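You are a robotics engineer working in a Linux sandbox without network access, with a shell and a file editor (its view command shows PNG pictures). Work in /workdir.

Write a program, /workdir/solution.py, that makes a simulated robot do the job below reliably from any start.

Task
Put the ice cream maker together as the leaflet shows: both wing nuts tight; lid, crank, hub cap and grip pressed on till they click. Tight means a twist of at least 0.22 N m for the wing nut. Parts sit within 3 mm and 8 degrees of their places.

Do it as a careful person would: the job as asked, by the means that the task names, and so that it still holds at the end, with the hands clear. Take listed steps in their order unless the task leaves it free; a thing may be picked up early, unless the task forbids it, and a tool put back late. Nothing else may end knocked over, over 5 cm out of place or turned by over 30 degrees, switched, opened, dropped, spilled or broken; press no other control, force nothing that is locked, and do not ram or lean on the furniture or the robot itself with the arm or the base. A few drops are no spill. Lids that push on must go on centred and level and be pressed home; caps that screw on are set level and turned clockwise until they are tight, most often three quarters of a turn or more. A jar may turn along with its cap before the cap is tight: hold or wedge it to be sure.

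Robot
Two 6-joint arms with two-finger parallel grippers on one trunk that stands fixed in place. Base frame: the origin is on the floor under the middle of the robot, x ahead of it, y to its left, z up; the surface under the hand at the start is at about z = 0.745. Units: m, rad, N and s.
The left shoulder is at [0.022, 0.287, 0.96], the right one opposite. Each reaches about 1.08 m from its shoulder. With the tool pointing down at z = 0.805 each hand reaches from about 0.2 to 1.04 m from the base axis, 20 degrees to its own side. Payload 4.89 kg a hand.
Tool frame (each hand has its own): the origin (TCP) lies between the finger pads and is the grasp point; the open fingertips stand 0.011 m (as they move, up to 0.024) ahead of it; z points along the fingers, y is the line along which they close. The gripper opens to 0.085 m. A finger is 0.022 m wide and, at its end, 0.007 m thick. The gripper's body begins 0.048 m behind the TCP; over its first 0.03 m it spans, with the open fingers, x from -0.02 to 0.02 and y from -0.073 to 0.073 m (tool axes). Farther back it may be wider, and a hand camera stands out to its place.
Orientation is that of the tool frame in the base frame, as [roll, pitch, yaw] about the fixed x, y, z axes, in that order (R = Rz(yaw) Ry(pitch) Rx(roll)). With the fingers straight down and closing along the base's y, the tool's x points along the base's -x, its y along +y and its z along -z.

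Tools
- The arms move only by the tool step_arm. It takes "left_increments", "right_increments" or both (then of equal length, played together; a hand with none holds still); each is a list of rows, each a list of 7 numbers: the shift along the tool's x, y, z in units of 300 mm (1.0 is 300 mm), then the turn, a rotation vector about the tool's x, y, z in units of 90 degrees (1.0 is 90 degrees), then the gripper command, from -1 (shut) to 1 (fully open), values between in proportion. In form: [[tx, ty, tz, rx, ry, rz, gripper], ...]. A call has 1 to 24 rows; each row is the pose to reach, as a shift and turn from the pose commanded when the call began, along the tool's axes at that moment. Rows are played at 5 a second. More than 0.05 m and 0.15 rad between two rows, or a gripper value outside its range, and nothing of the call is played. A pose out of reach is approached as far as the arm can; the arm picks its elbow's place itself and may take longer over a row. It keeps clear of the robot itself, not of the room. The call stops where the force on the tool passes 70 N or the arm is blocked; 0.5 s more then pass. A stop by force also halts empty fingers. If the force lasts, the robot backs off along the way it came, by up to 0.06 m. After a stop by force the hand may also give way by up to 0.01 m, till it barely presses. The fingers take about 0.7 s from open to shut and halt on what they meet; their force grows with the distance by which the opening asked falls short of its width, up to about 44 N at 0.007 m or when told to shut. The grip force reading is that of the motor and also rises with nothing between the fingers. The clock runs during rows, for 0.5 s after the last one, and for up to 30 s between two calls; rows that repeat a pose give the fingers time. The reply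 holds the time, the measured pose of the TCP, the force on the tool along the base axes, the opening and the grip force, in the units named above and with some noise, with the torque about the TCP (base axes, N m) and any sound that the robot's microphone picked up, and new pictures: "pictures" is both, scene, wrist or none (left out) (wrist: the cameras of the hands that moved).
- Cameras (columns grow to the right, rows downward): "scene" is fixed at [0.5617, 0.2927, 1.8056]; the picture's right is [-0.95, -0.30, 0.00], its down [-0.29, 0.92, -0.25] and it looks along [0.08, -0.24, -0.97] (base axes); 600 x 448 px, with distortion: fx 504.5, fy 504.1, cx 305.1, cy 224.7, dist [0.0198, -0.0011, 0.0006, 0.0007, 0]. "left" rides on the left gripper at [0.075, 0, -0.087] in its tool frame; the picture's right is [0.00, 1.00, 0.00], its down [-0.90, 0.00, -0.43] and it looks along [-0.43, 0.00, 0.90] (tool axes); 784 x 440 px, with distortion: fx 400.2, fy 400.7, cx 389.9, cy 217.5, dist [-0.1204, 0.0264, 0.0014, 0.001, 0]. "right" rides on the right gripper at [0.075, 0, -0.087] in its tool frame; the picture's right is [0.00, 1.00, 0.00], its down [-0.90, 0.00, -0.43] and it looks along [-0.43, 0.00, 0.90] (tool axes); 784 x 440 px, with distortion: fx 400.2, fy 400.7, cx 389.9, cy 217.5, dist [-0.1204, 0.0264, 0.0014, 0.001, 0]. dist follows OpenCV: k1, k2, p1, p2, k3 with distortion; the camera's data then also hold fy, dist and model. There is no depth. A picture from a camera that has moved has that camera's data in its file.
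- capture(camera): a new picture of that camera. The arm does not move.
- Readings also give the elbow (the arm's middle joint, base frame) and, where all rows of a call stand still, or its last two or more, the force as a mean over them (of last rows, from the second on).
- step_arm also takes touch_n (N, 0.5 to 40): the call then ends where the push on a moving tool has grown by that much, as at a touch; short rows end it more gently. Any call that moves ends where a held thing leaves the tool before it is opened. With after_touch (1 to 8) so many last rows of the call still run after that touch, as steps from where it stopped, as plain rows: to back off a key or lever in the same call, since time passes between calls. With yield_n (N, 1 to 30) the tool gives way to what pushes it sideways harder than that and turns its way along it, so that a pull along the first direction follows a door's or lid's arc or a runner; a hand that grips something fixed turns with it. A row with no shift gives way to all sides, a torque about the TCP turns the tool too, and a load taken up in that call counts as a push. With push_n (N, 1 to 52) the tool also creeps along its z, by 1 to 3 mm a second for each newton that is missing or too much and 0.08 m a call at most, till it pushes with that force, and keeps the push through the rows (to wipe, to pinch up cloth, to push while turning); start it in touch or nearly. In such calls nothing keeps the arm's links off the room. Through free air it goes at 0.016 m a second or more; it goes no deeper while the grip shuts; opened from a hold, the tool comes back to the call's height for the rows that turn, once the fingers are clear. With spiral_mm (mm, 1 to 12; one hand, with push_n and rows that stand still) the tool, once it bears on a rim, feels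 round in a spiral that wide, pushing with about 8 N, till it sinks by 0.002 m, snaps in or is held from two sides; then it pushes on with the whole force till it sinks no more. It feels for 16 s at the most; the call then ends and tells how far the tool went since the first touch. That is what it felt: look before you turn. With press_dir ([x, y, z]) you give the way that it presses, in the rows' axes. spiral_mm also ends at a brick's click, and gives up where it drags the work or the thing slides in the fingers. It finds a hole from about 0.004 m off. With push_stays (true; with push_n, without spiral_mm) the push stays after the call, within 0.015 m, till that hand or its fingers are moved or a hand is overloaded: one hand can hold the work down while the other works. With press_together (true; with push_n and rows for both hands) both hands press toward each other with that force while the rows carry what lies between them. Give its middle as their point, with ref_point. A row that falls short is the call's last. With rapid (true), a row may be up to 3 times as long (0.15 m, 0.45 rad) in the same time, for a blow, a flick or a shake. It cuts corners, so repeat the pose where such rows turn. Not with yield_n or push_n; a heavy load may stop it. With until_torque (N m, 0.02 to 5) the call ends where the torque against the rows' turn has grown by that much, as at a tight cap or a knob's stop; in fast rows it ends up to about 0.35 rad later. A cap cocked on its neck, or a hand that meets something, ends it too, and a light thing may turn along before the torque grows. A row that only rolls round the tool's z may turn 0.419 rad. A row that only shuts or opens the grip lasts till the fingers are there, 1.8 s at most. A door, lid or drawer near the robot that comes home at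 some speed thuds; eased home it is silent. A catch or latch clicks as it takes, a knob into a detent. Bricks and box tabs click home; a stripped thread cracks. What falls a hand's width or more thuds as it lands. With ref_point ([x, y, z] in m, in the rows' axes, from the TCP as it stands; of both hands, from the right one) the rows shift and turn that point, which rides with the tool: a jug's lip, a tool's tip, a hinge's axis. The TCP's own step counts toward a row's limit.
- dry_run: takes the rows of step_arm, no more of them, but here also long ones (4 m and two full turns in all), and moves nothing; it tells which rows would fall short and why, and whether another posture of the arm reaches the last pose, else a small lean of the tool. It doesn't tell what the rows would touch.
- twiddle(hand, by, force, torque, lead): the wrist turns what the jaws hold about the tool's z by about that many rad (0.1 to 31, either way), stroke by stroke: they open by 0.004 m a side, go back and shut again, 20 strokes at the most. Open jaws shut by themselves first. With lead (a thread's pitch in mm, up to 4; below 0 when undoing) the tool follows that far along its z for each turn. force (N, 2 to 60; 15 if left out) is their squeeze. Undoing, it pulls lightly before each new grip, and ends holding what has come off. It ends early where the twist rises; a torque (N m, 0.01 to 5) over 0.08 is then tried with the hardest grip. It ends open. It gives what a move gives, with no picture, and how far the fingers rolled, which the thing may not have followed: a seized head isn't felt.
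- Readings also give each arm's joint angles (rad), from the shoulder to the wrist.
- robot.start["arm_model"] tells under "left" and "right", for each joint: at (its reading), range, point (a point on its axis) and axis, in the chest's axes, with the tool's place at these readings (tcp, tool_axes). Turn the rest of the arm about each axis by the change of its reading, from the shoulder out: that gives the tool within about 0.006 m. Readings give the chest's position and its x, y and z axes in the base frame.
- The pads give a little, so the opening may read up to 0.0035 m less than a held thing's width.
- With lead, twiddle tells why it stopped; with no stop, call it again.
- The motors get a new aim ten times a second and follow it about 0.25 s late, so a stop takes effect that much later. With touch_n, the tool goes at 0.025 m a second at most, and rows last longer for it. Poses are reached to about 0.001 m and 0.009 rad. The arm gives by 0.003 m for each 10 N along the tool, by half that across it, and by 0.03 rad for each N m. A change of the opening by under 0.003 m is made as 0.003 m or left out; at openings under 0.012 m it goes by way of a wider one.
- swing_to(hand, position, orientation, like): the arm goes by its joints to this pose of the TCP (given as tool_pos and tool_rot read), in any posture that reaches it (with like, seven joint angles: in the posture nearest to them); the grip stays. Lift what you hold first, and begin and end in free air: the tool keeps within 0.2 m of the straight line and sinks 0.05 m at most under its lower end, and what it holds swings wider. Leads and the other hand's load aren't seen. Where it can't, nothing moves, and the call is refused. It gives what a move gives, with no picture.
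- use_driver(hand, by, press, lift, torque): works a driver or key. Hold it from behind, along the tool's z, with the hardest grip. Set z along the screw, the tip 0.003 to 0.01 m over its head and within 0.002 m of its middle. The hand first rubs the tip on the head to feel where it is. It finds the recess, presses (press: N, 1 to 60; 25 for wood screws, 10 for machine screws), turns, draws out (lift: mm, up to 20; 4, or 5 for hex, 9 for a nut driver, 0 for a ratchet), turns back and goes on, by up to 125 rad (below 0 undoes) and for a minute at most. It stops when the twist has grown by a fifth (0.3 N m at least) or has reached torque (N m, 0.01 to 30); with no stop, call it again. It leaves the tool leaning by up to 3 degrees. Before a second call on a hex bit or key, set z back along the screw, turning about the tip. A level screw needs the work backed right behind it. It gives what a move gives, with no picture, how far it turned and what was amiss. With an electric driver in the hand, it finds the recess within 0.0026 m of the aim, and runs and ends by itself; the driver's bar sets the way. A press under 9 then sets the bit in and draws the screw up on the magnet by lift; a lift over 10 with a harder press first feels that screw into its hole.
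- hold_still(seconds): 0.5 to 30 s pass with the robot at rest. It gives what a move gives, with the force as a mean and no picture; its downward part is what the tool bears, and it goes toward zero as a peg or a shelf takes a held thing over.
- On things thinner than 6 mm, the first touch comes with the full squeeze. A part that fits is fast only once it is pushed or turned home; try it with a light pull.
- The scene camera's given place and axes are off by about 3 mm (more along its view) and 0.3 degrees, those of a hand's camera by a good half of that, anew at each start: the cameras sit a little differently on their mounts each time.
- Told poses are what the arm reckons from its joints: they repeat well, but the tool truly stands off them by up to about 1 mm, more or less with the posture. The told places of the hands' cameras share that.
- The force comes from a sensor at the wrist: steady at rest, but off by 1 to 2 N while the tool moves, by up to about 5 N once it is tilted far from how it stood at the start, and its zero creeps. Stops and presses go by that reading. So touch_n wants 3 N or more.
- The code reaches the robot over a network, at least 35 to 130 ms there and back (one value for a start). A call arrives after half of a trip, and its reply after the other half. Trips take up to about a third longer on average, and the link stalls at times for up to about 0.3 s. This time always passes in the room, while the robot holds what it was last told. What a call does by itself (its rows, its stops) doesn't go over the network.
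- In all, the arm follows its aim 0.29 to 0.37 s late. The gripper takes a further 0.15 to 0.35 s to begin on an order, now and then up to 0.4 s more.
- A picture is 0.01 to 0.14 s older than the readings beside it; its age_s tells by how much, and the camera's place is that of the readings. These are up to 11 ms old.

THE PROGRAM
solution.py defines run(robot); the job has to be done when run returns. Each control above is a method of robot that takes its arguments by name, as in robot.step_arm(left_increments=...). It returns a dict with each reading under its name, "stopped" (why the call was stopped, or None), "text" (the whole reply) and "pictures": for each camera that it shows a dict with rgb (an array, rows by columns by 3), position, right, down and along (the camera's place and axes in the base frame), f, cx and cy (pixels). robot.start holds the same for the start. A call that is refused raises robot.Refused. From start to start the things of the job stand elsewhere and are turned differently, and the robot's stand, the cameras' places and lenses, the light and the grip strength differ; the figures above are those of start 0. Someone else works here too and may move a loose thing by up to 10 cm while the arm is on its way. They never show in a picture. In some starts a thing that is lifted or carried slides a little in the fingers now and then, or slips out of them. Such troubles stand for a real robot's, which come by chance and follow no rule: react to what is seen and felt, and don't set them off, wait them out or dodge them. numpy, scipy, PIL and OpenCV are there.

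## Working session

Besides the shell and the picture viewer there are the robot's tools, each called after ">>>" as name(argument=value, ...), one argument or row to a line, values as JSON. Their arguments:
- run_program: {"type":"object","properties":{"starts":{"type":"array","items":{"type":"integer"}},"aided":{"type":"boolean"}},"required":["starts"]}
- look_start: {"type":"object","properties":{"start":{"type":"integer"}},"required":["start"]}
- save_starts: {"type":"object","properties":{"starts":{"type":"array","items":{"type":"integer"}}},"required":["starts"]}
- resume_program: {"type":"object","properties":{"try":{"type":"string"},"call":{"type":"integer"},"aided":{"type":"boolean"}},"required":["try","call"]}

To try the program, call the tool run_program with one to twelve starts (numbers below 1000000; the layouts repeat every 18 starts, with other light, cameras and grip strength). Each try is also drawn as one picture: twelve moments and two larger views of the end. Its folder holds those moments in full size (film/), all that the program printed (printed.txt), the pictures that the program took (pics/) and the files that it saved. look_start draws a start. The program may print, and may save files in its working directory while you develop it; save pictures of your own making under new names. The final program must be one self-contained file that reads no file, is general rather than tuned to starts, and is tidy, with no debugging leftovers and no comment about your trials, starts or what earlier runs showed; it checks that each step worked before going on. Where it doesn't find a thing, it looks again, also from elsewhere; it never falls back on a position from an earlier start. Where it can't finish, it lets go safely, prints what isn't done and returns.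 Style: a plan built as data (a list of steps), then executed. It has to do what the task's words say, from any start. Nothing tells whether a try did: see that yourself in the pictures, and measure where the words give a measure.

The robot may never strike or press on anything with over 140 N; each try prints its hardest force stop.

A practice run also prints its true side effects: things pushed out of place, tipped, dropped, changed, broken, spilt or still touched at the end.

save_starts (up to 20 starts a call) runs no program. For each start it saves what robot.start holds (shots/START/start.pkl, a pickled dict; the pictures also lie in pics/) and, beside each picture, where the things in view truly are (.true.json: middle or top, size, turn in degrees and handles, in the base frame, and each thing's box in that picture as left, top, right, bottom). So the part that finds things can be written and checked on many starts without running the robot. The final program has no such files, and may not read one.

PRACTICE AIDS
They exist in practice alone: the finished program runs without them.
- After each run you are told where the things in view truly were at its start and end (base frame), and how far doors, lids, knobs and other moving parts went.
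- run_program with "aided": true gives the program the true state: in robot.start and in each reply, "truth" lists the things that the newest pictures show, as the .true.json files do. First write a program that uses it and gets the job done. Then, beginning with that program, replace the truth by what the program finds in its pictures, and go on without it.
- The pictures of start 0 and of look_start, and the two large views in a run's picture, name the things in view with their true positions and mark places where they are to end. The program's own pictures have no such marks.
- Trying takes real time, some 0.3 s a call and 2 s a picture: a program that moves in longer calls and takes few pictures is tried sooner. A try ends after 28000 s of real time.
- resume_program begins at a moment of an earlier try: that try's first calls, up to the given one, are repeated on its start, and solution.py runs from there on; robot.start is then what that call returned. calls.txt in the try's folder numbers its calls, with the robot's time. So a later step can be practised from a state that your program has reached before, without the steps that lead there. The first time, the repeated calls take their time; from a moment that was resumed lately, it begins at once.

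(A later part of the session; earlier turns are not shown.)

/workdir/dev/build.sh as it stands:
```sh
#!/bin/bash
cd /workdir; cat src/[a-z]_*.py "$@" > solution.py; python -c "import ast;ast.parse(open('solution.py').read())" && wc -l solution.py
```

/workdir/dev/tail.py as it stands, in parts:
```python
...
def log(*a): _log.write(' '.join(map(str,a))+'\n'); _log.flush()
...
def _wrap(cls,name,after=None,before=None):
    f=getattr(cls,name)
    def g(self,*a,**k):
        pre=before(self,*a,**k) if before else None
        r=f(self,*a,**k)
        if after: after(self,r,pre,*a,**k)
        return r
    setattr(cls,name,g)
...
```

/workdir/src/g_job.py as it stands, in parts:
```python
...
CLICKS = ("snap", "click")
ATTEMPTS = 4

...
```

```bash
cd /workdir; grep -n "'take'\|\"take\"\|wrap" dev/tail.py | head -20; sed -n 1,200p dev/tail.py | cut -c1-220 | head -90; dev/build.sh dev/tail.py
```

```text
37:def _wrap(cls,name,after=None,before=None):
51:_wrap(Job,'survey',lambda j,r,p:log(f'survey #{_spy.n} t={_spy.t}',_sv(j)))
52:_wrap(Room,'polish',lambda j,r,p,t,at,v:log(f' polish #{_spy.n}',t.name,_fit(r),_err(t.name,t.shape,r.pose)))
53:_wrap(Job,'sight',lambda j,r,p,st,v:log(f' sight #{_spy.n}',st.host,_fit(r),'moved',(j.seat(st)[:3,3]-p[:3,3])*1000,_err(st.host,j.named[st.host].shape,j.named[st.host].pose)),lambda j,st,v:j.seat(st))
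54:_wrap(Job,'fit_tub',lambda j,r,p,v,*a:a or log(f' tub #{_spy.n}',_fit(r),'moved',(r.pose-j.tub.pose)[:3,3]*1000,f"{heading(r.pose[:3,0])-heading(j.tub.pose[:3,0]):.2f}"))
58:_wrap(Job,'gauge',_g,lambda j,h,*a,**k:h.held_at)
59:_wrap(Job,'take',lambda j,r,p,h,t,hold:log(f' took #{_spy.n}',_fit(r),f'w={h.width*1000:.1f}'),lambda j,h,t,hold:log(f' take #{_spy.n}',h.side,t.name,hold.pinch.at,f'open={hold.opening*1000:.0f} cost={hold.cost:.1f} lean {180-tilt(t.pose@inv(hold.at)):.0f}->{180-tilt(hold.goal@inv(hold.at)):.0f} tilt {tilt(t.pose):.0f}->{tilt(hold.goal):.0f}',hold.goal[:3,3]*1000))
60:_wrap(Job,'fit',None,lambda j,st:log(f'STEP {st.part} t={_spy.t} #{_spy.n}'))
61:_wrap(Job,'pass_ledge',lambda j,r,p,h,g,st,l:log(f' ledge #{_spy.n} {l} calls={_spy.n-p} off={(r-g)[:2,3]*1000} h={j.height(h,st):.1f}'),lambda *a:_spy.n)
62:_wrap(Job,'catches',lambda j,r,p,h,g,st,l:(r or st.guide is CAN) and log(f' catch #{_spy.n} {r} h={j.height(h,st):.1f} aim={(g-j.seat(st))[:2,3]*1000} foot={(h.tool@h.held_at-j.seat(st))[:2,3]*1000} contact={h.contact[:2]*1000} F={h.force}'))
63:_wrap(Job,'feel_top',lambda j,r,p,h,*a:log(f' felt #{_spy.n}',(h.held_at-p)[:3,3]*1000),lambda j,h,*a:h.held_at)
64:_wrap(Job,'insert',lambda j,r,p,h,g,st:log(f' inserted #{_spy.n} h={j.height(h,st):.1f}'))
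65:for _n in ('lay','click','screw'): _wrap(Job,_n,lambda j,r,p,h,st:log(f' finished #{_spy.n} h={j.height(h,st):.1f} sounds={h.sounds}'))
66:_wrap(Job,'stroke',lambda j,r,p,h,**k:log(f' stroke #{_spy.n} p={(h.tool@h.held_at)[:3,3]*1000} M={h.resistance:.2f} F={h.force} w={h.width*1000:.1f} {r}'))
68:_wrap(Hand,'twist',lambda h,r,p,d,*a,**k:_tw.append(round(float(h.resistance),2)) if d==3 else None)
69:_wrap(Job,'tighten',lambda j,r,p,h:log(f' tighten #{_spy.n} {_tw} {r}'),lambda *a:_tw.clear())
70:_wrap(Job,'examine',lambda j,r,p,st,v:log(f' examine #{_spy.n}',_fit(r),'off',(r.pose[:3,3]-j.seat(st)[:3,3])*1000,_err(st.part,j.named[st.part].shape,r.pose)))
73:_wrap(Hand,'look',_seen)


# ================= development logging
import pickle, traceback, time
np.set_printoptions(precision=1, suppress=True, linewidth=200)
_log=open('log.txt','w'); _print=print
def log(*a): _log.write(' '.join(map(str,a))+'\n'); _log.flush()
def print(*a): log(f'PRINT #{_spy.n}',*a)
_TN={'tub':'ice cream maker tub','can':'cream can','dasher':'dasher','bridge':'freezer bridge','bushing':'shaft bushing','lid':'cream can lid','first wing nut':'wing nut','second wing nut':'wing nut','crank':'freezer cra
_all={}
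class Spy:
    def __init__(s,r): s.r=r; s.start=r.start; s.Refused=r.Refused; s.truth=[]; s.n=0; s.t=0; s.pics=[]
    def __getattr__(s,name):
        def call(**k):
            s.n+=1; r=getattr(s.r,name)(**k)
            if name=='capture':
                if r.get('truth'):
                    s.truth=r['truth']
                    for q in s.truth: _all[q['name'],tuple(np.round(q['centre'][:2],2)) if q['name']=='wing nut' else 0]=q
                return r
            s.t=r['time_s']; h=k.get('hand') or ('left' if 'left_increments' in k else 'right')
            opts={a:b for a,b in k.items() if 'increments' not in a and a!='press_dir'}
            extra={a[:28]:str(b)[:90] for a,b in r.items() if not a.startswith(('left_','right_','chest','stopped')) and a not in('text','pictures','time_s','truth') and 'joints allow' not in a}
            rows=k.get(h+'_increments',[])
            if opts or extra or r['stopped'] or len(rows)==1:
                log(f"   #{s.n} t={s.t} {h[0]} n={len(rows)} p={np.array(r[h+'_tool_pos'])*1000} F={r[h+'_ft_force']} Mz={r[h+'_ft_torque'][2]} w={r[h+'_gripper_width']*1000:.1f}",opts or '',(r['stopped'] or '')[14:70].s
            return r
        return call
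def _err(name,shape,at):
    ts=[t for t in _spy.truth if t['name']==_TN.get(name)]
    if at is None: return 'none'
    c=carry(at,shape.middle[None])[0]; out=f"c={c*1000} yaw={heading(at[:3,0]):.0f} tilt={tilt(at):.1f}"
    if ts:
        t=min(ts,key=lambda t:norm(c-t['centre'])); out+=f" ERR={(c-t['centre'])*1000} true yaw={t['yaw']} tilt={t['tilt']}"
    return out
def _fit(f): return f"share={f.share:.2f} {np.array(f.shares)*100} seen={np.array(f.seen)*100}" if f else 'nofit'
def _wrap(cls,name,after=None,before=None):
    f=getattr(cls,name)
    def g(self,*a,**k):
        pre=before(self,*a,**k) if before else None
        r=f(self,*a,**k)
        if after: after(self,r,pre,*a,**k)
        return r
    setattr(cls,name,g)
def _sv(j):
    out=[]
    for t in j.room.things:
        ts=[q for q in _all.values() if q['name']==_TN.get(t.name)]
        if t.fitted is None and t.name in _TN: out.append(t.name.split()[-1]+':'+('NONE' if t.pose is None else '?' if not ts else f"{min(norm(t.middle-q['centre']) for q in ts)*1000:.0f}"))
    return ' '.join(out)+f" tub={j.tub.middle*1000} yaw={heading(j.tub.pose[:3,0]):.0f} true={[q['yaw'] for q in _all.values() if 'tub' in q['name']]} boards={[(j.named[k].middle[:2]*100).round().tolist() for k in ('righ
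_wrap(Job,'survey',lambda j,r,p:log(f'survey #{_spy.n} t={_spy.t}',_sv(j)))
_wrap(Room,'polish',lambda j,r,p,t,at,v:log(f' polish #{_spy.n}',t.name,_fit(r),_err(t.name,t.shape,r.pose)))
_wrap(Job,'sight',lambda j,r,p,st,v:log(f' sight #{_spy.n}',st.host,_fit(r),'moved',(j.seat(st)[:3,3]-p[:3,3])*1000,_err(st.host,j.named[st.host].shape,j.named[st.host].pose)),lambda j,st,v:j.seat(st))
_wrap(Job,'fit_tub',lambda j,r,p,v,*a:a or log(f' tub #{_spy.n}',_fit(r),'moved',(r.pose-j.tub.pose)[:3,3]*1000,f"{heading(r.pose[:3,0])-heading(j.tub.pose[:3,0]):.2f}"))
def _g(j,r,p,h,hold,v):
    got=inv(v.eye@inv(h.lens.eye))@r.pose; pin=np.array([hold.pinch.at])*MM
    log(f' gauge #{_spy.n}',_fit(r),'shift',(carry(got,pin)-carry(p,pin))[0]*1000,'turn',np.degrees(rotvec(got@inv(p))),'SLID' if h.held_at is not p else '',_err(h.load.name,h.load.shape,h.tool@h.held_at))
_wrap(Job,'gauge',_g,lambda j,h,*a,**k:h.held_at)
_wrap(Job,'take',lambda j,r,p,h,t,hold:log(f' took #{_spy.n}',_fit(r),f'w={h.width*1000:.1f}'),lambda j,h,t,hold:log(f' take #{_spy.n}',h.side,t.name,hold.pinch.at,f'open={hold.opening*1000:.0f} cost={hold.cost:.1f} lean
_wrap(Job,'fit',None,lambda j,st:log(f'STEP {st.part} t={_spy.t} #{_spy.n}'))
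_wrap(Job,'pass_ledge',lambda j,r,p,h,g,st,l:log(f' ledge #{_spy.n} {l} calls={_spy.n-p} off={(r-g)[:2,3]*1000} h={j.height(h,st):.1f}'),lambda *a:_spy.n)
_wrap(Job,'catches',lambda j,r,p,h,g,st,l:(r or st.guide is CAN) and log(f' catch #{_spy.n} {r} h={j.height(h,st):.1f} aim={(g-j.seat(st))[:2,3]*1000} foot={(h.tool@h.held_at-j.seat(st))[:2,3]*1000} contact={h.contact[:2
_wrap(Job,'feel_top',lambda j,r,p,h,*a:log(f' felt #{_spy.n}',(h.held_at-p)[:3,3]*1000),lambda j,h,*a:h.held_at)
_wrap(Job,'insert',lambda j,r,p,h,g,st:log(f' inserted #{_spy.n} h={j.height(h,st):.1f}'))
for _n in ('lay','click','screw'): _wrap(Job,_n,lambda j,r,p,h,st:log(f' finished #{_spy.n} h={j.height(h,st):.1f} sounds={h.sounds}'))
_wrap(Job,'stroke',lambda j,r,p,h,**k:log(f' stroke #{_spy.n} p={(h.tool@h.held_at)[:3,3]*1000} M={h.resistance:.2f} F={h.force} w={h.width*1000:.1f} {r}'))
_tw=[]
_wrap(Hand,'twist',lambda h,r,p,d,*a,**k:_tw.append(round(float(h.resistance),2)) if d==3 else None)
_wrap(Job,'tighten',lambda j,r,p,h:log(f' tighten #{_spy.n} {_tw} {r}'),lambda *a:_tw.clear())
_wrap(Job,'examine',lambda j,r,p,st,v:log(f' examine #{_spy.n}',_fit(r),'off',(r.pose[:3,3]-j.seat(st)[:3,3])*1000,_err(st.part,j.named[st.part].shape,r.pose)))
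_views=[]
def _seen(h,v,p): _views.append(dict(n=_spy.n,side=h.side,eye=v.eye,tool=h.tool,width=h.width,tuning=v.tuning,lens=h.lens.eye,load=h.load and h.load.name,held=h.held_at,truth=_spy.truth,poses={t.name:t.pose for t in h.ro
_wrap(Hand,'look',_seen)
_run=run
def run(robot):
    global _spy
    _spy=Spy(robot); t0=time.time()
    try: _run(_spy)
    except Exception: log(traceback.format_exc()); _print(traceback.format_exc()[-400:])
    finally: log('END t',_spy.t,'real',round(time.time()-t0)); pickle.dump(_views,open('views.pkl','wb'))
2135 solution.py
```

```bash
cd /workdir; python - <<'E'
s=open('dev/tail.py').read()
s=s.replace("_wrap(Job,'fit',None","_wrap(Job,'drag',lambda j,r,p,t:log(f' dragged #{_spy.n}',t.name,t.middle*1000),lambda j,t:log(f' drag #{_spy.n}',t.name,t.middle*1000))\n_wrap(Job,'fit',None")
open('dev/tail.py','w').write(s)
E
sed -i 's/^ATTEMPTS = 4/ATTEMPTS = 5/' src/g_job.py; dev/build.sh dev/tail.py
```

```text
2136 solution.py
```

>>> run_program(
  starts=[72,74,75,76,78,79,80,81,83,85,86,88],
  aided=true,
)

```text
start 72: the program ran to its end; ended at 1229 s after 631 calls; force stops 0; side effects: none; picture: runs/021_start72/film.png
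truly, at the start (base frame, m): ice cream maker tub middle [0.7, 0.015, 0.826], turned 178.0 degrees; cream can middle [0.854, 0.365, 0.807], turned 26.0 degrees; dasher middle [0.78, 0.175, 0.841], turned 124.0 degrees; freezer bridge middle [0.816, -0.248, 0.766], turned 168.0 degrees; shaft bushing middle [0.638, 0.221, 0.765], turned -131.0 degrees; cream can lid middle [0.639, 0.345, 0.767], turned 5.0 degrees; wing nut middle [0.753, -0.146, 0.765], turned -55.0 degrees; wing nut middle [0.592, -0.146, 0.765], turned 120.0 degrees; freezer crank middle [0.574, -0.219, 0.763], turned -14.0 degrees; hub cap middle [0.589, -0.352, 0.764], turned -22.0 degrees; crank grip middle [0.653, -0.323, 0.768], turned -130.0 degrees; second ice cream maker parts board middle [0.716, -0.275, 0.759], turned -91.0 degrees; first ice cream maker parts board middle [0.741, 0.28, 0.756], turned -90.0 degrees
truly, at the end (base frame, m): ice cream maker tub middle [0.703, 0.012, 0.826], turned 171.0 degrees; cream can middle [0.703, 0.011, 0.813], turned -6.0 degrees; dasher middle [0.703, 0.012, 0.851], turned 172.0 degrees; freezer bridge middle [0.702, 0.012, 0.891], turned 171.0 degrees; shaft bushing middle [0.702, 0.012, 0.895], turned -157.0 degrees; cream can lid middle [0.703, 0.011, 0.87], turned -31.0 degrees; wing nut middle [0.61, 0.027, 0.907], turned -175.0 degrees; wing nut middle [0.796, -0.003, 0.907], turned -174.0 degrees; freezer crank middle [0.671, 0.018, 0.929], turned 169.0 degrees; hub cap middle [0.703, 0.012, 0.937], turned 9.0 degrees; crank grip middle [0.638, 0.024, 0.953], turned -2.0 degrees

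start 74: the program ran to its end; ended at 2260 s after 1112 calls; force stops 0; side effects: none; picture: runs/021_start74/film.png
truly, at the start (base frame, m): ice cream maker tub middle [0.767, 0.004, 0.826], turned -111.0 degrees; cream can middle [0.755, 0.349, 0.807], turned 38.0 degrees; dasher middle [0.815, 0.226, 0.841], turned 68.0 degrees; freezer bridge middle [0.845, -0.292, 0.769], turned -92.0 degrees; shaft bushing middle [0.694, 0.202, 0.765], turned -80.0 degrees; cream can lid middle [0.626, 0.359, 0.766], turned -47.0 degrees; wing nut middle [0.73, -0.164, 0.765], turned 167.0 degrees; wing nut middle [0.681, -0.185, 0.765], turned -104.0 degrees; freezer crank middle [0.594, -0.227, 0.762], turned -40.0 degrees; hub cap middle [0.691, -0.435, 0.758], turned -55.0 degrees; crank grip middle [0.662, -0.312, 0.768], turned 79.0 degrees; second ice cream maker parts board middle [0.745, -0.289, 0.759], turned -92.0 degrees; first ice cream maker parts board middle [0.77, 0.29, 0.756], turned -90.0 degrees
truly, at the end (base frame, m): ice cream maker tub middle [0.767, 0.002, 0.826], turned -111.0 degrees; cream can middle [0.766, 0.002, 0.813], turned 6.0 degrees; dasher middle [0.766, 0.002, 0.851], turned 70.0 degrees; freezer bridge middle [0.766, 0.002, 0.891], turned -111.0 degrees; shaft bushing middle [0.766, 0.002, 0.895], turned -91.0 degrees; cream can lid middle [0.766, 0.002, 0.87], turned -89.0 degrees; wing nut middle [0.875, -0.076, 0.755], turned 0.0 degrees; wing nut middle [0.733, -0.085, 0.907], turned 174.0 degrees; freezer crank middle [0.594, -0.227, 0.762], turned -40.0 degrees; hub cap middle [0.691, -0.435, 0.758], turned -55.0 degrees; crank grip middle [0.662, -0.312, 0.768], turned 79.0 degrees

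start 75: the program ran to its end; ended at 1497 s after 803 calls; force stops 0; side effects: none; picture: runs/021_start75/film.png
truly, at the start (base frame, m): ice cream maker tub middle [0.69, -0.05, 0.826], turned -90.0 degrees; cream can middle [0.687, 0.374, 0.805], turned -8.0 degrees; dasher middle [0.803, 0.122, 0.841], turned -126.0 degrees; freezer bridge middle [0.776, -0.331, 0.767], turned -107.0 degrees; shaft bushing middle [0.555, 0.104, 0.765], turned -29.0 degrees; cream can lid middle [0.578, 0.317, 0.767], turned 97.0 degrees; wing nut middle [0.557, -0.323, 0.765], turned -175.0 degrees; wing nut middle [0.603, -0.353, 0.765], turned -84.0 degrees; freezer crank middle [0.555, -0.211, 0.764], turned -96.0 degrees; hub cap middle [0.653, -0.47, 0.764], turned -77.0 degrees; crank grip middle [0.555, -0.382, 0.768], turned 169.0 degrees; first ice cream maker parts board middle [0.665, 0.22, 0.756], turned -89.0 degrees; second ice cream maker parts board middle [0.644, -0.338, 0.759], turned -92.0 degrees
truly, at the end (base frame, m): ice cream maker tub middle [0.702, -0.066, 0.826], turned -43.0 degrees; cream can middle [0.701, -0.065, 0.813], turned -10.0 degrees; freezer bridge middle [0.702, -0.066, 0.891], turned -43.0 degrees; shaft bushing middle [0.702, -0.065, 0.895], turned -25.0 degrees; cream can lid middle [0.701, -0.065, 0.87], turned 107.0 degrees; wing nut middle [0.633, -0.002, 0.907], turned -120.0 degrees; wing nut middle [0.77, -0.13, 0.907], turned -53.0 degrees; freezer crank middle [0.723, -0.088, 0.929], turned -47.0 degrees; hub cap middle [0.701, -0.065, 0.937], turned 88.0 degrees; crank grip middle [0.654, -0.023, 0.922], turned -116.0 degrees; second ice cream maker parts board middle [0.644, -0.338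, 0.759], turned -92.0 degrees
truly, parts that move: brown carton right bottom flap turns from 90 (shut) to 0 (open) degrees: -0 at the start, -0 to -0 on the way, -0 at the end; brown carton back bottom flap turns from 90 (shut) to 0 (open) degrees: 0 at the start, 0 to 0 on the way, 0 at the end

start 76: the program ran to its end; ended at 716 s after 364 calls; force stops 0; side effects: none; picture: runs/021_start76/film.png
truly, at the start (base frame, m): ice cream maker tub middle [0.773, 0.012, 0.826], turned -93.0 degrees; cream can middle [0.914, 0.266, 0.807], turned 19.0 degrees; dasher middle [0.651, 0.225, 0.841], turned -179.0 degrees; freezer bridge middle [0.87, -0.29, 0.769], turned -90.0 degrees; shaft bushing middle [0.828, 0.227, 0.765], turned -11.0 degrees; cream can lid middle [0.637, 0.43, 0.763], turned -179.0 degrees; wing nut middle [0.631, -0.255, 0.765], turned 60.0 degrees; wing nut middle [0.653, -0.138, 0.754], turned -168.0 degrees; freezer crank middle [0.69, -0.238, 0.777], turned -90.0 degrees; hub cap middle [0.811, -0.458, 0.754], turned -53.0 degrees; crank grip middle [0.818, -0.403, 0.768], turned -176.0 degrees; second ice cream maker parts board middle [0.77, -0.29, 0.759], turned -90.0 degrees; first ice cream maker parts board middle [0.778, 0.305, 0.756], turned -89.0 degrees
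truly, at the end (base frame, m): ice cream maker tub middle [0.773, 0.012, 0.826], turned -93.0 degrees; cream can middle [0.773, 0.013, 0.813], turned -7.0 degrees; dasher middle [0.773, 0.014, 0.851], turned 88.0 degrees; freezer bridge middle [0.819, -0.221, 0.765], turned -68.0 degrees; shaft bushing middle [0.828, 0.227, 0.765], turned -11.0 degrees; cream can lid middle [0.773, 0.013, 0.87], turned 139.0 degrees; wing nut middle [0.631, -0.255, 0.765], turned 60.0 degrees; wing nut middle [0.653, -0.138, 0.754], turned -168.0 degrees; freezer crank middle [0.69, -0.238, 0.777], turned -90.0 degrees; hub cap middle [0.811, -0.458, 0.754], turned -53.0 degrees; crank grip middle [0.817, -0.397, 0.768], turned 104.0 degrees

start 78: the program ran to its end; ended at 1358 s after 638 calls; force stops 0; side effects: none; picture: runs/021_start78/film.png
truly, at the start (base frame, m): ice cream maker tub middle [0.654, -0.021, 0.826], turned -82.0 degrees; cream can middle [0.794, 0.407, 0.807], turned -18.0 degrees; dasher middle [0.604, 0.155, 0.841], turned 20.0 degrees; freezer bridge middle [0.854, -0.286, 0.765], turned 122.0 degrees; shaft bushing middle [0.658, 0.231, 0.765], turned -85.0 degrees; cream can lid middle [0.656, 0.325, 0.767], turned 75.0 degrees; wing nut middle [0.792, -0.124, 0.753], turned -169.0 degrees; wing nut middle [0.689, -0.247, 0.765], turned 65.0 degrees; freezer crank middle [0.64, -0.238, 0.777], turned -90.0 degrees; hub cap middle [0.748, -0.345, 0.764], turned -24.0 degrees; crank grip middle [0.775, -0.433, 0.763], turned -134.0 degrees; first ice cream maker parts board middle [0.713, 0.295, 0.756], turned -85.0 degrees; second ice cream maker parts board middle [0.72, -0.29, 0.759], turned -90.0 degrees
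truly, at the end (base frame, m): ice cream maker tub middle [0.653, -0.023, 0.826], turned -82.0 degrees; cream can middle [0.654, -0.022, 0.813], turned -53.0 degrees; freezer bridge middle [0.653, -0.022, 0.891], turned -82.0 degrees; shaft bushing middle [0.654, -0.022, 0.895], turned -106.0 degrees; cream can lid middle [0.654, -0.022, 0.87], turned 45.0 degrees; wing nut middle [0.641, 0.071, 0.907], turned 8.0 degrees; wing nut middle [0.666, -0.116, 0.907], turned 9.0 degrees; freezer crank middle [0.658, -0.054, 0.929], turned -82.0 degrees; hub cap middle [0.654, -0.022, 0.937], turned -1.0 degrees; crank grip middle [0.663, -0.087, 0.953], turned -102.0 degrees

start 79: the program did not end by itself; ended at 27 s after 26 calls; force stops 0; side effects: none; picture: runs/021_start79/film.png
truly, at the start (base frame, m): ice cream maker tub middle [0.72, -0.004, 0.826], turned 6.0 degrees; cream can middle [0.821, 0.309, 0.807], turned 70.0 degrees; dasher middle [0.735, 0.208, 0.841], turned -6.0 degrees; freezer bridge middle [0.837, -0.278, 0.769], turned -85.0 degrees; shaft bushing middle [0.622, 0.103, 0.755], turned 100.0 degrees; cream can lid middle [0.629, 0.294, 0.767], turned 45.0 degrees; wing nut middle [0.664, -0.184, 0.765], turned -24.0 degrees; wing nut middle [0.584, -0.271, 0.759], turned 24.0 degrees; freezer crank middle [0.574, -0.162, 0.757], turned -94.0 degrees; hub cap middle [0.779, -0.398, 0.764], turned -142.0 degrees; crank grip middle [0.724, -0.448, 0.758], turned 24.0 degrees; second ice cream maker parts board middle [0.738, -0.287, 0.759], turned -85.0 degrees; first ice cream maker parts board middle [0.704, 0.276, 0.756], turned -96.0 degrees
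truly, at the end (base frame, m): ice cream maker tub middle [0.72, -0.004, 0.826], turned 6.0 degrees; cream can middle [0.821, 0.309, 0.807], turned 70.0 degrees; dasher middle [0.735, 0.208, 0.841], turned -6.0 degrees; freezer bridge middle [0.837, -0.278, 0.769], turned -85.0 degrees; shaft bushing middle [0.622, 0.103, 0.755], turned 100.0 degrees; cream can lid middle [0.629, 0.294, 0.767], turned 45.0 degrees; wing nut middle [0.664, -0.184, 0.765], turned -24.0 degrees; wing nut middle [0.584, -0.271, 0.759], turned 24.0 degrees; freezer crank middle [0.574, -0.162, 0.757], turned -94.0 degrees; hub cap middle [0.779, -0.398, 0.764], turned -142.0 degrees; crank grip middle [0.724, -0.448, 0.758], turned 24.0 degrees; second ice cream maker parts board middle [0.738, -0.287, 0.759], turned -85.0 degrees

start 80: the program ran to its end; ended at 290 s after 135 calls; force stops 0; side effects: ic can on the floor; picture: runs/021_start80/film.png
truly, at the start (base frame, m): ice cream maker tub middle [0.733, 0.045, 0.826], turned -88.0 degrees; cream can middle [0.75, 0.45, 0.807], turned -81.0 degrees; dasher middle [0.838, 0.276, 0.841], turned 90.0 degrees; freezer bridge middle [0.86, -0.18, 0.764], turned -53.0 degrees; shaft bushing middle [0.63, 0.279, 0.765], turned 3.0 degrees; cream can lid middle [0.594, 0.399, 0.767], turned -22.0 degrees; wing nut middle [0.636, -0.256, 0.765], turned 123.0 degrees; wing nut middle [0.699, -0.239, 0.765], turned 154.0 degrees; freezer crank middle [0.58, -0.156, 0.763], turned -25.0 degrees; hub cap middle [0.548, -0.326, 0.754], turned -93.0 degrees; crank grip middle [0.718, -0.425, 0.758], turned 53.0 degrees; second ice cream maker parts board middle [0.72, -0.24, 0.759], turned -90.0 degrees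; first ice cream maker parts board middle [0.731, 0.374, 0.756], turned -77.0 degrees
truly, at the end (base frame, m): ice cream maker tub middle [0.733, 0.045, 0.826], turned -88.0 degrees; cream can middle [0.146, 0.274, 0.038], turned 27.0 degrees; dasher middle [0.838, 0.276, 0.841], turned 90.0 degrees; freezer bridge middle [0.86, -0.18, 0.764], turned -53.0 degrees; shaft bushing middle [0.621, 0.286, 0.765], turned 2.0 degrees; cream can lid middle [0.594, 0.399, 0.767], turned -22.0 degrees; wing nut middle [0.636, -0.256, 0.765], turned 123.0 degrees; wing nut middle [0.699, -0.239, 0.765], turned 154.0 degrees; freezer crank middle [0.58, -0.156, 0.763], turned -25.0 degrees; hub cap middle [0.548, -0.326, 0.754], turned -93.0 degrees; crank grip middle [0.718, -0.425, 0.758], turned 53.0 degrees; first ice cream maker parts board middle [0.731, 0.374, 0.756], turned -77.0 degrees

start 81: the program did not end by itself; ended at 30 s after 26 calls; force stops 0; side effects: none; picture: runs/021_start81/film.png
truly, at the start (base frame, m): ice cream maker tub middle [0.74, 0.133, 0.826], turned 169.0 degrees; cream can middle [0.794, 0.467, 0.807], turned 33.0 degrees; dasher middle [1.042, 0.348, 0.764], turned -91.0 degrees; freezer bridge middle [0.926, -0.024, 0.756], turned 91.0 degrees; shaft bushing middle [0.753, 0.343, 0.765], turned 1.0 degrees; cream can lid middle [0.651, 0.496, 0.767], turned -166.0 degrees; wing nut middle [0.722, -0.009, 0.765], turned 3.0 degrees; wing nut middle [0.753, -0.129, 0.765], turned -93.0 degrees; freezer crank middle [0.632, -0.067, 0.763], turned -31.0 degrees; hub cap middle [0.745, -0.22, 0.764], turned 44.0 degrees; crank grip middle [0.854, -0.302, 0.758], turned -83.0 degrees; second ice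 cream maker parts board middle [0.77, -0.14, 0.759], turned -90.0 degrees
truly, at the end (base frame, m): ice cream maker tub middle [0.74, 0.133, 0.826], turned 169.0 degrees; cream can middle [0.794, 0.467, 0.807], turned 33.0 degrees; dasher middle [1.042, 0.348, 0.764], turned -91.0 degrees; freezer bridge middle [0.926, -0.024, 0.756], turned 91.0 degrees; shaft bushing middle [0.753, 0.343, 0.765], turned 1.0 degrees; cream can lid middle [0.651, 0.496, 0.767], turned -166.0 degrees; wing nut middle [0.722, -0.009, 0.765], turned 3.0 degrees; wing nut middle [0.753, -0.129, 0.765], turned -93.0 degrees; freezer crank middle [0.632, -0.067, 0.763], turned -31.0 degrees; hub cap middle [0.745, -0.22, 0.764], turned 44.0 degrees; crank grip middle [0.854, -0.302, 0.758], turned -83.0 degrees; first ice cream maker parts board middle [0.769, 0.409, 0.756], turned -87.0 degrees

start 83: the program ran to its end; ended at 293 s after 139 calls; force stops 0; side effects: none; picture: runs/021_start83/film.png
truly, at the start (base frame, m): ice cream maker tub middle [0.768, 0.031, 0.826], turned -98.0 degrees; cream can middle [0.898, 0.399, 0.807], turned -53.0 degrees; dasher middle [0.907, 0.266, 0.841], turned -144.0 degrees; freezer bridge middle [0.928, -0.219, 0.757], turned -84.0 degrees; shaft bushing middle [0.656, 0.223, 0.755], turned -113.0 degrees; cream can lid middle [0.715, 0.439, 0.767], turned -126.0 degrees; wing nut middle [0.784, -0.259, 0.765], turned -131.0 degrees; wing nut middle [0.754, -0.211, 0.765], turned -178.0 degrees; freezer crank middle [0.625, -0.116, 0.763], turned -97.0 degrees; hub cap middle [0.626, -0.387, 0.754], turned -147.0 degrees; crank grip middle [0.695, -0.353, 0.768], turned -5.0 degrees; first ice cream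 maker parts board middle [0.801, 0.327, 0.756], turned -87.0 degrees; second ice cream maker parts board middle [0.77, -0.24, 0.759], turned -90.0 degrees
truly, at the end (base frame, m): ice cream maker tub middle [0.768, 0.031, 0.826], turned -98.0 degrees; cream can middle [0.767, 0.031, 0.813], turned -89.0 degrees; dasher middle [0.908, 0.271, 0.841], turned -144.0 degrees; freezer bridge middle [0.928, -0.219, 0.757], turned -84.0 degrees; shaft bushing middle [0.656, 0.223, 0.755], turned -113.0 degrees; cream can lid middle [0.715, 0.439, 0.767], turned -126.0 degrees; wing nut middle [0.784, -0.259, 0.765], turned -131.0 degrees; wing nut middle [0.754, -0.211, 0.765], turned -178.0 degrees; freezer crank middle [0.625, -0.116, 0.763], turned -97.0 degrees; hub cap middle [0.626, -0.387, 0.754], turned -147.0 degrees; crank grip middle [0.695, -0.353, 0.768], turned -5.0 degrees

start 85: the program ran to its end; ended at 583 s after 337 calls; force stops 0; side effects: none; picture: runs/021_start85/film.png
truly, at the start (base frame, m): ice cream maker tub middle [0.712, -0.012, 0.826], turned 175.0 degrees; cream can middle [0.714, 0.382, 0.807], turned 92.0 degrees; dasher middle [0.765, 0.162, 0.841], turned -178.0 degrees; freezer bridge middle [0.886, -0.301, 0.751], turned -90.0 degrees; shaft bushing middle [0.846, 0.23, 0.755], turned 144.0 degrees; cream can lid middle [0.58, 0.338, 0.767], turned -120.0 degrees; wing nut middle [0.65, -0.145, 0.759], turned -113.0 degrees; wing nut middle [0.561, -0.213, 0.754], turned -128.0 degrees; freezer crank middle [0.64, -0.238, 0.777], turned -90.0 degrees; hub cap middle [0.774, -0.4, 0.764], turned 102.0 degrees; crank grip middle [0.716, -0.338, 0.768], turned 107.0 degrees; first ice cream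 maker parts board middle [0.691, 0.278, 0.756], turned -84.0 degrees; second ice cream maker parts board middle [0.72, -0.29, 0.759], turned -90.0 degrees
truly, at the end (base frame, m): ice cream maker tub middle [0.712, -0.012, 0.826], turned 175.0 degrees; cream can middle [0.712, -0.013, 0.813], turned 62.0 degrees; dasher middle [0.712, -0.013, 0.851], turned 176.0 degrees; freezer bridge middle [0.712, -0.012, 0.891], turned -5.0 degrees; shaft bushing middle [0.712, -0.012, 0.895], turned 131.0 degrees; cream can lid middle [0.712, -0.013, 0.87], turned -134.0 degrees; wing nut middle [0.651, -0.145, 0.759], turned -110.0 degrees; wing nut middle [0.558, -0.213, 0.753], turned -140.0 degrees; freezer crank middle [0.642, -0.239, 0.776], turned -90.0 degrees; hub cap middle [0.775, -0.401, 0.764], turned 102.0 degrees; crank grip middle [0.712, -0.34, 0.768], turned -172.0 degrees

start 86: the program ran to its end; ended at 1188 s after 635 calls; force stops 0; side effects: none; picture: runs/021_start86/film.png
truly, at the start (base frame, m): ice cream maker tub middle [0.649, -0.015, 0.826], turned -92.0 degrees; cream can middle [0.675, 0.349, 0.807], turned -88.0 degrees; dasher middle [0.742, 0.187, 0.841], turned -49.0 degrees; freezer bridge middle [0.815, -0.227, 0.765], turned -111.0 degrees; shaft bushing middle [0.546, 0.209, 0.765], turned 25.0 degrees; cream can lid middle [0.566, 0.386, 0.767], turned 166.0 degrees; wing nut middle [0.629, -0.241, 0.765], turned -21.0 degrees; wing nut middle [0.509, -0.16, 0.753], turned 78.0 degrees; freezer crank middle [0.529, -0.284, 0.762], turned 41.0 degrees; hub cap middle [0.638, -0.411, 0.764], turned 112.0 degrees; crank grip middle [0.643, -0.328, 0.768], turned 32.0 degrees; second ice cream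 maker parts board middle [0.673, -0.301, 0.759], turned -93.0 degrees; first ice cream maker parts board middle [0.678, 0.297, 0.756], turned -93.0 degrees
truly, at the end (base frame, m): ice cream maker tub middle [0.649, -0.015, 0.826], turned -93.0 degrees; cream can middle [0.649, -0.014, 0.813], turned -123.0 degrees; dasher middle [0.65, -0.015, 0.851], turned -92.0 degrees; freezer bridge middle [0.649, -0.015, 0.891], turned -93.0 degrees; shaft bushing middle [0.65, -0.015, 0.895], turned -4.0 degrees; cream can lid middle [0.649, -0.014, 0.87], turned 125.0 degrees; wing nut middle [0.645, -0.109, 0.907], turned -2.0 degrees; wing nut middle [0.654, 0.079, 0.907], turned 11.0 degrees; freezer crank middle [0.649, -0.047, 0.929], turned -93.0 degrees; hub cap middle [0.65, -0.015, 0.937], turned 145.0 degrees; crank grip middle [0.647, -0.081, 0.953], turned -32.0 degrees; second ice cream maker parts board middle [0.673, -0.301, 0.759], turned -93.0 degrees; first ice cream maker parts board middle [0.678, 0.297, 0.756], turned -93.0 degrees
truly, parts that move: brown carton right bottom flap turns from 90 (shut) to 0 (open) degrees: -0 at the start, -0 to -0 on the way, -0 at the end; brown carton back bottom flap turns from 90 (shut) to 0 (open) degrees: 0 at the start, 0 to 0 on the way, 0 at the end; brown carton back wall turns from 90 (shut) to 0 (open) degrees: 178 at the start, 178 to 178 on the way, 178 at the end

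start 88: the program did not end by itself; ended at 29 s after 26 calls; force stops 0; side effects: none; picture: runs/021_start88/film.png
truly, at the start (base frame, m): ice cream maker tub middle [0.79, -0.05, 0.826], turned -90.0 degrees; cream can middle [0.759, 0.349, 0.807], turned 12.0 degrees; dasher middle [0.787, 0.129, 0.841], turned -121.0 degrees; freezer bridge middle [0.875, -0.317, 0.769], turned -86.0 degrees; shaft bushing middle [0.929, 0.365, 0.757], turned 61.0 degrees; cream can lid middle [0.634, 0.328, 0.767], turned -116.0 degrees; wing nut middle [0.782, -0.213, 0.765], turned -110.0 degrees; wing nut middle [0.624, -0.325, 0.759], turned -3.0 degrees; freezer crank middle [0.656, -0.208, 0.764], turned -100.0 degrees; hub cap middle [0.816, -0.497, 0.754], turned 131.0 degrees; crank grip middle [0.729, -0.355, 0.768], turned 104.0 degrees; first ice cream maker parts board middle [0.77, 0.24, 0.756], turned -90.0 degrees
truly, at the end (base frame, m): ice cream maker tub middle [0.79, -0.05, 0.826], turned -90.0 degrees; cream can middle [0.759, 0.349, 0.807], turned 12.0 degrees; dasher middle [0.787, 0.129, 0.841], turned -121.0 degrees; freezer bridge middle [0.875, -0.317, 0.769], turned -86.0 degrees; shaft bushing middle [0.929, 0.365, 0.757], turned 61.0 degrees; cream can lid middle [0.634, 0.328, 0.767], turned -116.0 degrees; wing nut middle [0.782, -0.213, 0.765], turned -110.0 degrees; wing nut middle [0.624, -0.325, 0.759], turned -3.0 degrees; freezer crank middle [0.656, -0.208, 0.764], turned -100.0 degrees; hub cap middle [0.816, -0.497, 0.754], turned 131.0 degrees; crank grip middle [0.729, -0.355, 0.768], turned 104.0 degrees; second ice cream maker parts board middle [0.775, -0.325, 0.759], turned -86.0 degrees
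```

```bash
cd /workdir; for s in 79 81 88; do echo == $s; ls runs/021_start$s; tail -n 5 runs/021_start$s/printed.txt | cut -c1-300; tail -n 3 runs/021_start$s/log.txt | cut -c1-200; done; free -m; for s in 72 74 75 76 78 80 83 85 86; do echo == $s; grep -E "PRINT|END|Error" runs/021_start$s/log.txt | cut -c1-150; done
```

```text
== 79
calls.txt
film
film.png
log.txt
pics
printed.txt
solution.py
STEP can t=0 #0
== 81
calls.txt
film
film.png
log.txt
pics
printed.txt
solution.py
STEP can t=0 #0
== 88
calls.txt
film
film.png
log.txt
pics
printed.txt
solution.py
STEP can t=0 #0
               total        used        free      shared  buff/cache   available
Mem:            3984         345        3661          13         202        3638
Swap:              0           0           0
== 72
PRINT #631 The ice cream maker is put together.
END t 1228.8 real 1767
== 74
PRINT #316 first wing nut: the first wing nut won't stand
PRINT #423 first wing nut: the first wing nut won't stand
PRINT #435 first wing nut: the first wing nut has moved
PRINT #681 second wing nut: the second wing nut won't stand
PRINT #788 second wing nut: the second wing nut won't stand
PRINT #895 second wing nut: the second wing nut won't stand
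PRINT #1002 second wing nut: the second wing nut won't stand
PRINT #1109 second wing nut: the second wing nut won't stand
PRINT #1112 Not done: second wing nut, crank, hub cap, grip
END t 2260.1 real 2505
== 75
PRINT #538 hub cap: the hub cap slipped out of the fingers
PRINT #719 grip: the grip didn't click
PRINT #739 grip: the fingers didn't close on the grip as they should
PRINT #759 grip: the fingers didn't close on the grip as they should
PRINT #779 grip: the fingers didn't close on the grip as they should
PRINT #799 grip: the fingers didn't close on the grip as they should
PRINT #803 Not done: grip
END t 1497.0 real 2000
== 76
PRINT #109 lid: the lid has moved
PRINT #257 bridge: the bridge won't go into its place
PRINT #287 bridge: the bridge slipped out of the fingers
PRINT #328 bridge: the fingers can't get at the bridge
PRINT #342 bridge: the fingers can't get at the bridge
PRINT #360 bridge: the bridge has moved
PRINT #364 Not done: bridge, bushing, first wing nut, second wing nut, crank, hub cap, grip
END t 715.6 real 1129
== 78
PRINT #638 The ice cream maker is put together.
END t 1357.6 real 1977
== 80
PRINT #48 can: the can slipped out of the fingers
PRINT #134 can: the can can't be found
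PRINT #135 Not done: can, dasher, lid, bridge, bushing, first wing nut, second wing nut, crank, hub cap, grip
END t 290.4 real 700
== 83
PRINT #138 dasher: the dasher can't be found
PRINT #139 Not done: dasher, lid, bridge, bushing, first wing nut, second wing nut, crank, hub cap, grip
END t 293.2 real 705
== 85
PRINT #235 first wing nut: the fingers met something on their way to the first wing nut
PRINT #249 first wing nut: the fingers met something on their way to the first wing nut
PRINT #279 first wing nut: the first wing nut slipped out of the fingers
PRINT #319 first wing nut: the fingers met something on their way to the first wing nut
PRINT #333 first wing nut: the fingers met something on their way to the first wing nut
PRINT #337 Not done: first wing nut, second wing nut, crank, hub cap, grip
END t 583.0 real 914
== 86
PRINT #635 The ice cream maker is put together.
END t 1187.7 real 1730
```

```bash
cd /workdir; grep -E "^ (take|polish|drag|gauge)|PRINT|STEP" runs/021_start74/log.txt | sed -n '/STEP first/,$p' | cut -c1-210 | head -42
```

```text
STEP first wing nut t=397.7 #212
 polish #220 first wing nut share=0.53 [52.4 46.3 61. ] seen=[100. 100. 100.] c=[ 729.9 -162.9  764.2] yaw=-14 tilt=0.0 ERR=[-0.1  1.1 -0.8] true yaw=167.0 tilt=0
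 take #220 right first wing nut (0, 0, 16) open=28 cost=54.6 lean 20->20 tilt 0->0 [875. -75. 745.]
 gauge #229 share=0.36 [36.3] seen=[44.] shift [ 1.1 -0.  -3.1] turn [-0.  0.  0.]  c=[874.8 -75.2 779.2] yaw=-60 tilt=0.1 ERR=[-0.2  0.8 -0.8] true yaw=120.0 tilt=0
 polish #240 first wing nut share=0.52 [55.6 51.2 50.4] seen=[100. 100. 100.] c=[874.9 -74.9 754.9] yaw=-60 tilt=0.0 ERR=[-0.1  1.1 -0.1] true yaw=120.0 tilt=0
 take #240 right first wing nut (0, 0, 16) open=28 cost=53.1 lean 10->10 tilt 0->0 [875. -75. 745.]
 gauge #249 share=0.35 [34.9] seen=[42.3] shift [ 0.4 -0.  -2.2] turn [-0.  0.  0.]  c=[874.9 -74.5 780.3] yaw=-30 tilt=0.2 ERR=[-1.1  0.5  0.3] true yaw=150.0 tilt=0
 polish #260 first wing nut share=0.50 [50.2 51.3 47.4] seen=[100. 100. 100.] c=[875.7 -75.  754.9] yaw=150 tilt=0.0 ERR=[-0.3  1.  -0.1] true yaw=150.0 tilt=0
 take #260 right first wing nut (0, 0, 14) open=53 cost=58.1 lean 40->40 tilt 0->0 [875. -75. 745.]
 gauge #269 share=0.53 [53.] seen=[100.] shift [-0.1 -0.  -0.2] turn [ 0. -0. -0.]  c=[875.2 -75.2 780.4] yaw=-180 tilt=0.2 ERR=[ 0.2 -0.2  0.4] true yaw=-180.0 tilt=1
 polish #280 first wing nut share=0.47 [50.2 44.2 46.1] seen=[100. 100. 100.] c=[874.3 -74.4 754.8] yaw=-0 tilt=0.0 ERR=[-0.7  0.6 -0.2] true yaw=-180.0 tilt=0
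 take #280 right first wing nut (0, 0, 14) open=67 cost=53.7 lean 20->20 tilt 0->0 [875. -75. 745.]
 gauge #290 share=0.60 [59.7] seen=[100.] shift [0.  0.  0.1] turn [-0. -0.  0.]  c=[874.9 -75.1 779.6] yaw=0 tilt=0.1 ERR=[-0.1  0.9 -0.4] true yaw=-179.0 tilt=0
 polish #301 first wing nut share=0.49 [51.5 49.8 45.8] seen=[100. 100. 100.] c=[874.2 -74.8 754.8] yaw=0 tilt=0.0 ERR=[-0.8  1.2 -0.2] true yaw=-180.0 tilt=0
 take #301 right first wing nut (0, 0, 14) open=67 cost=53.7 lean 20->20 tilt 0->0 [875. -75. 745.]
 gauge #311 share=0.61 [61.] seen=[100.] shift [0. 0. 0.] turn [ 0. -0.  0.]  c=[875.1 -74.6 779.6] yaw=0 tilt=0.1 ERR=[ 0.1  0.4 -0.4] true yaw=-180.0 tilt=0
PRINT #316 first wing nut: the first wing nut won't stand
STEP first wing nut t=612.8 #318
 polish #324 first wing nut share=0.52 [52.9 57.2 46.5] seen=[100. 100. 100.] c=[874.2 -75.5 754.8] yaw=0 tilt=0.0 ERR=[-0.8  0.5 -0.2] true yaw=-180.0 tilt=0
 take #324 right first wing nut (0, 0, 14) open=67 cost=53.7 lean 20->20 tilt 0->0 [875. -75. 745.]
 gauge #334 share=0.60 [59.9] seen=[100.] shift [-0.  0. -0.] turn [-0. -0.  0.]  c=[874.8 -75.4 779.8] yaw=-0 tilt=0.2 ERR=[ 0.8 -0.4 -0.2] true yaw=180.0 tilt=1
 polish #345 first wing nut share=0.54 [53.4 60.2 47.1] seen=[100. 100. 100.] c=[874.5 -74.4 754.9] yaw=0 tilt=0.0 ERR=[-0.5  0.6 -0.1] true yaw=-180.0 tilt=0
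 take #345 right first wing nut (0, 0, 14) open=67 cost=53.7 lean 20->20 tilt 0->0 [875. -75. 745.]
 gauge #355 share=0.58 [58.4] seen=[100.] shift [ 0.1 -0.   0.1] turn [ 0. -0. -0.]  c=[874.7 -74.5 780.2] yaw=0 tilt=0.2 ERR=[0.7 0.5 0.2] true yaw=-180.0 tilt=1
 polish #366 first wing nut share=0.51 [51.6 52.4 48.2] seen=[100. 100. 100.] c=[873.7 -75.1 754.9] yaw=0 tilt=0.0 ERR=[-0.3  0.9 -0.1] true yaw=-180.0 tilt=0
 take #366 right first wing nut (0, 0, 14) open=67 cost=53.7 lean 20->20 tilt 0->0 [875. -75. 745.]
 gauge #376 share=0.59 [59.4] seen=[100.] shift [-0.1  0.  -0.2] turn [-0. -0.  0.]  c=[874.6 -74.9 779.1] yaw=-0 tilt=0.3 ERR=[-0.4  0.1  0.1] true yaw=-180.0 tilt=1
 polish #387 first wing nut share=0.52 [50.1 60.2 45.9] seen=[100. 100. 100.] c=[874.2 -75.2 754.9] yaw=-180 tilt=0.0 ERR=[-0.8  0.8 -0.1] true yaw=-179.0 tilt=0
 take #387 right first wing nut (0, 0, 14) open=67 cost=53.7 lean 20->20 tilt 0->0 [875. -75. 745.]
 gauge #397 share=0.59 [59.1] seen=[100.] shift [0.  0.  0.1] turn [-0. -0.  0.]  c=[874.9 -75.1 779.9] yaw=180 tilt=0.2 ERR=[-0.1 -0.1  0.9] true yaw=180.0 tilt=0
 polish #408 first wing nut share=0.50 [52.5 52.  46.5] seen=[100. 100. 100.] c=[874.1 -74.1 755. ] yaw=0 tilt=0.0 ERR=[-0.9  0.9 -0. ] true yaw=-180.0 tilt=0
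 take #408 right first wing nut (0, 0, 14) open=67 cost=53.7 lean 20->20 tilt 0->0 [875. -75. 745.]
 gauge #418 share=0.60 [59.9] seen=[100.] shift [ 0.1 -0.   0.3] turn [ 0. -0. -0.]  c=[874.8 -75.1 780.8] yaw=-0 tilt=0.1 ERR=[-0.2  0.9  0.8] true yaw=-180.0 tilt=0
PRINT #423 first wing nut: the first wing nut won't stand
STEP first wing nut t=833.3 #425
 polish #431 first wing nut share=0.51 [51.7 56.1 46.3] seen=[100. 100. 100.] c=[873.7 -74.9 755.1] yaw=0 tilt=0.0 ERR=[-0.3  1.1  0.1] true yaw=-180.0 tilt=0
 take #431 right first wing nut (0, 0, 14) open=67 cost=53.7 lean 20->20 tilt 0->0 [875. -75. 745.]
PRINT #435 first wing nut: the first wing nut has moved
STEP first wing nut t=860.1 #438
 polish #470 first wing nut share=0.54 [55.7 49.6 57.3] seen=[ 97.4  96.5 100. ] c=[ 680.2 -184.7  764.6] yaw=-104 tilt=0.0 ERR=[-0.8  0.3 -0.4] true yaw=-104.0 tilt=0
 take #476 right first wing nut (0, 0, 16) open=28 cost=0.2 lean 0->0 tilt 0->0 [733.8 -83.7 898.2]
 gauge #485 share=0.43 [42.5] seen=[49.3] shift [-0.  -0.  -0.7] turn [ 0. -0. -0.]  c=[732.6 -83.4 931.8] yaw=-171 tilt=0.1 ERR=[ 0.6 -0.4 -0.2] true yaw=-171.0 tilt=1
```

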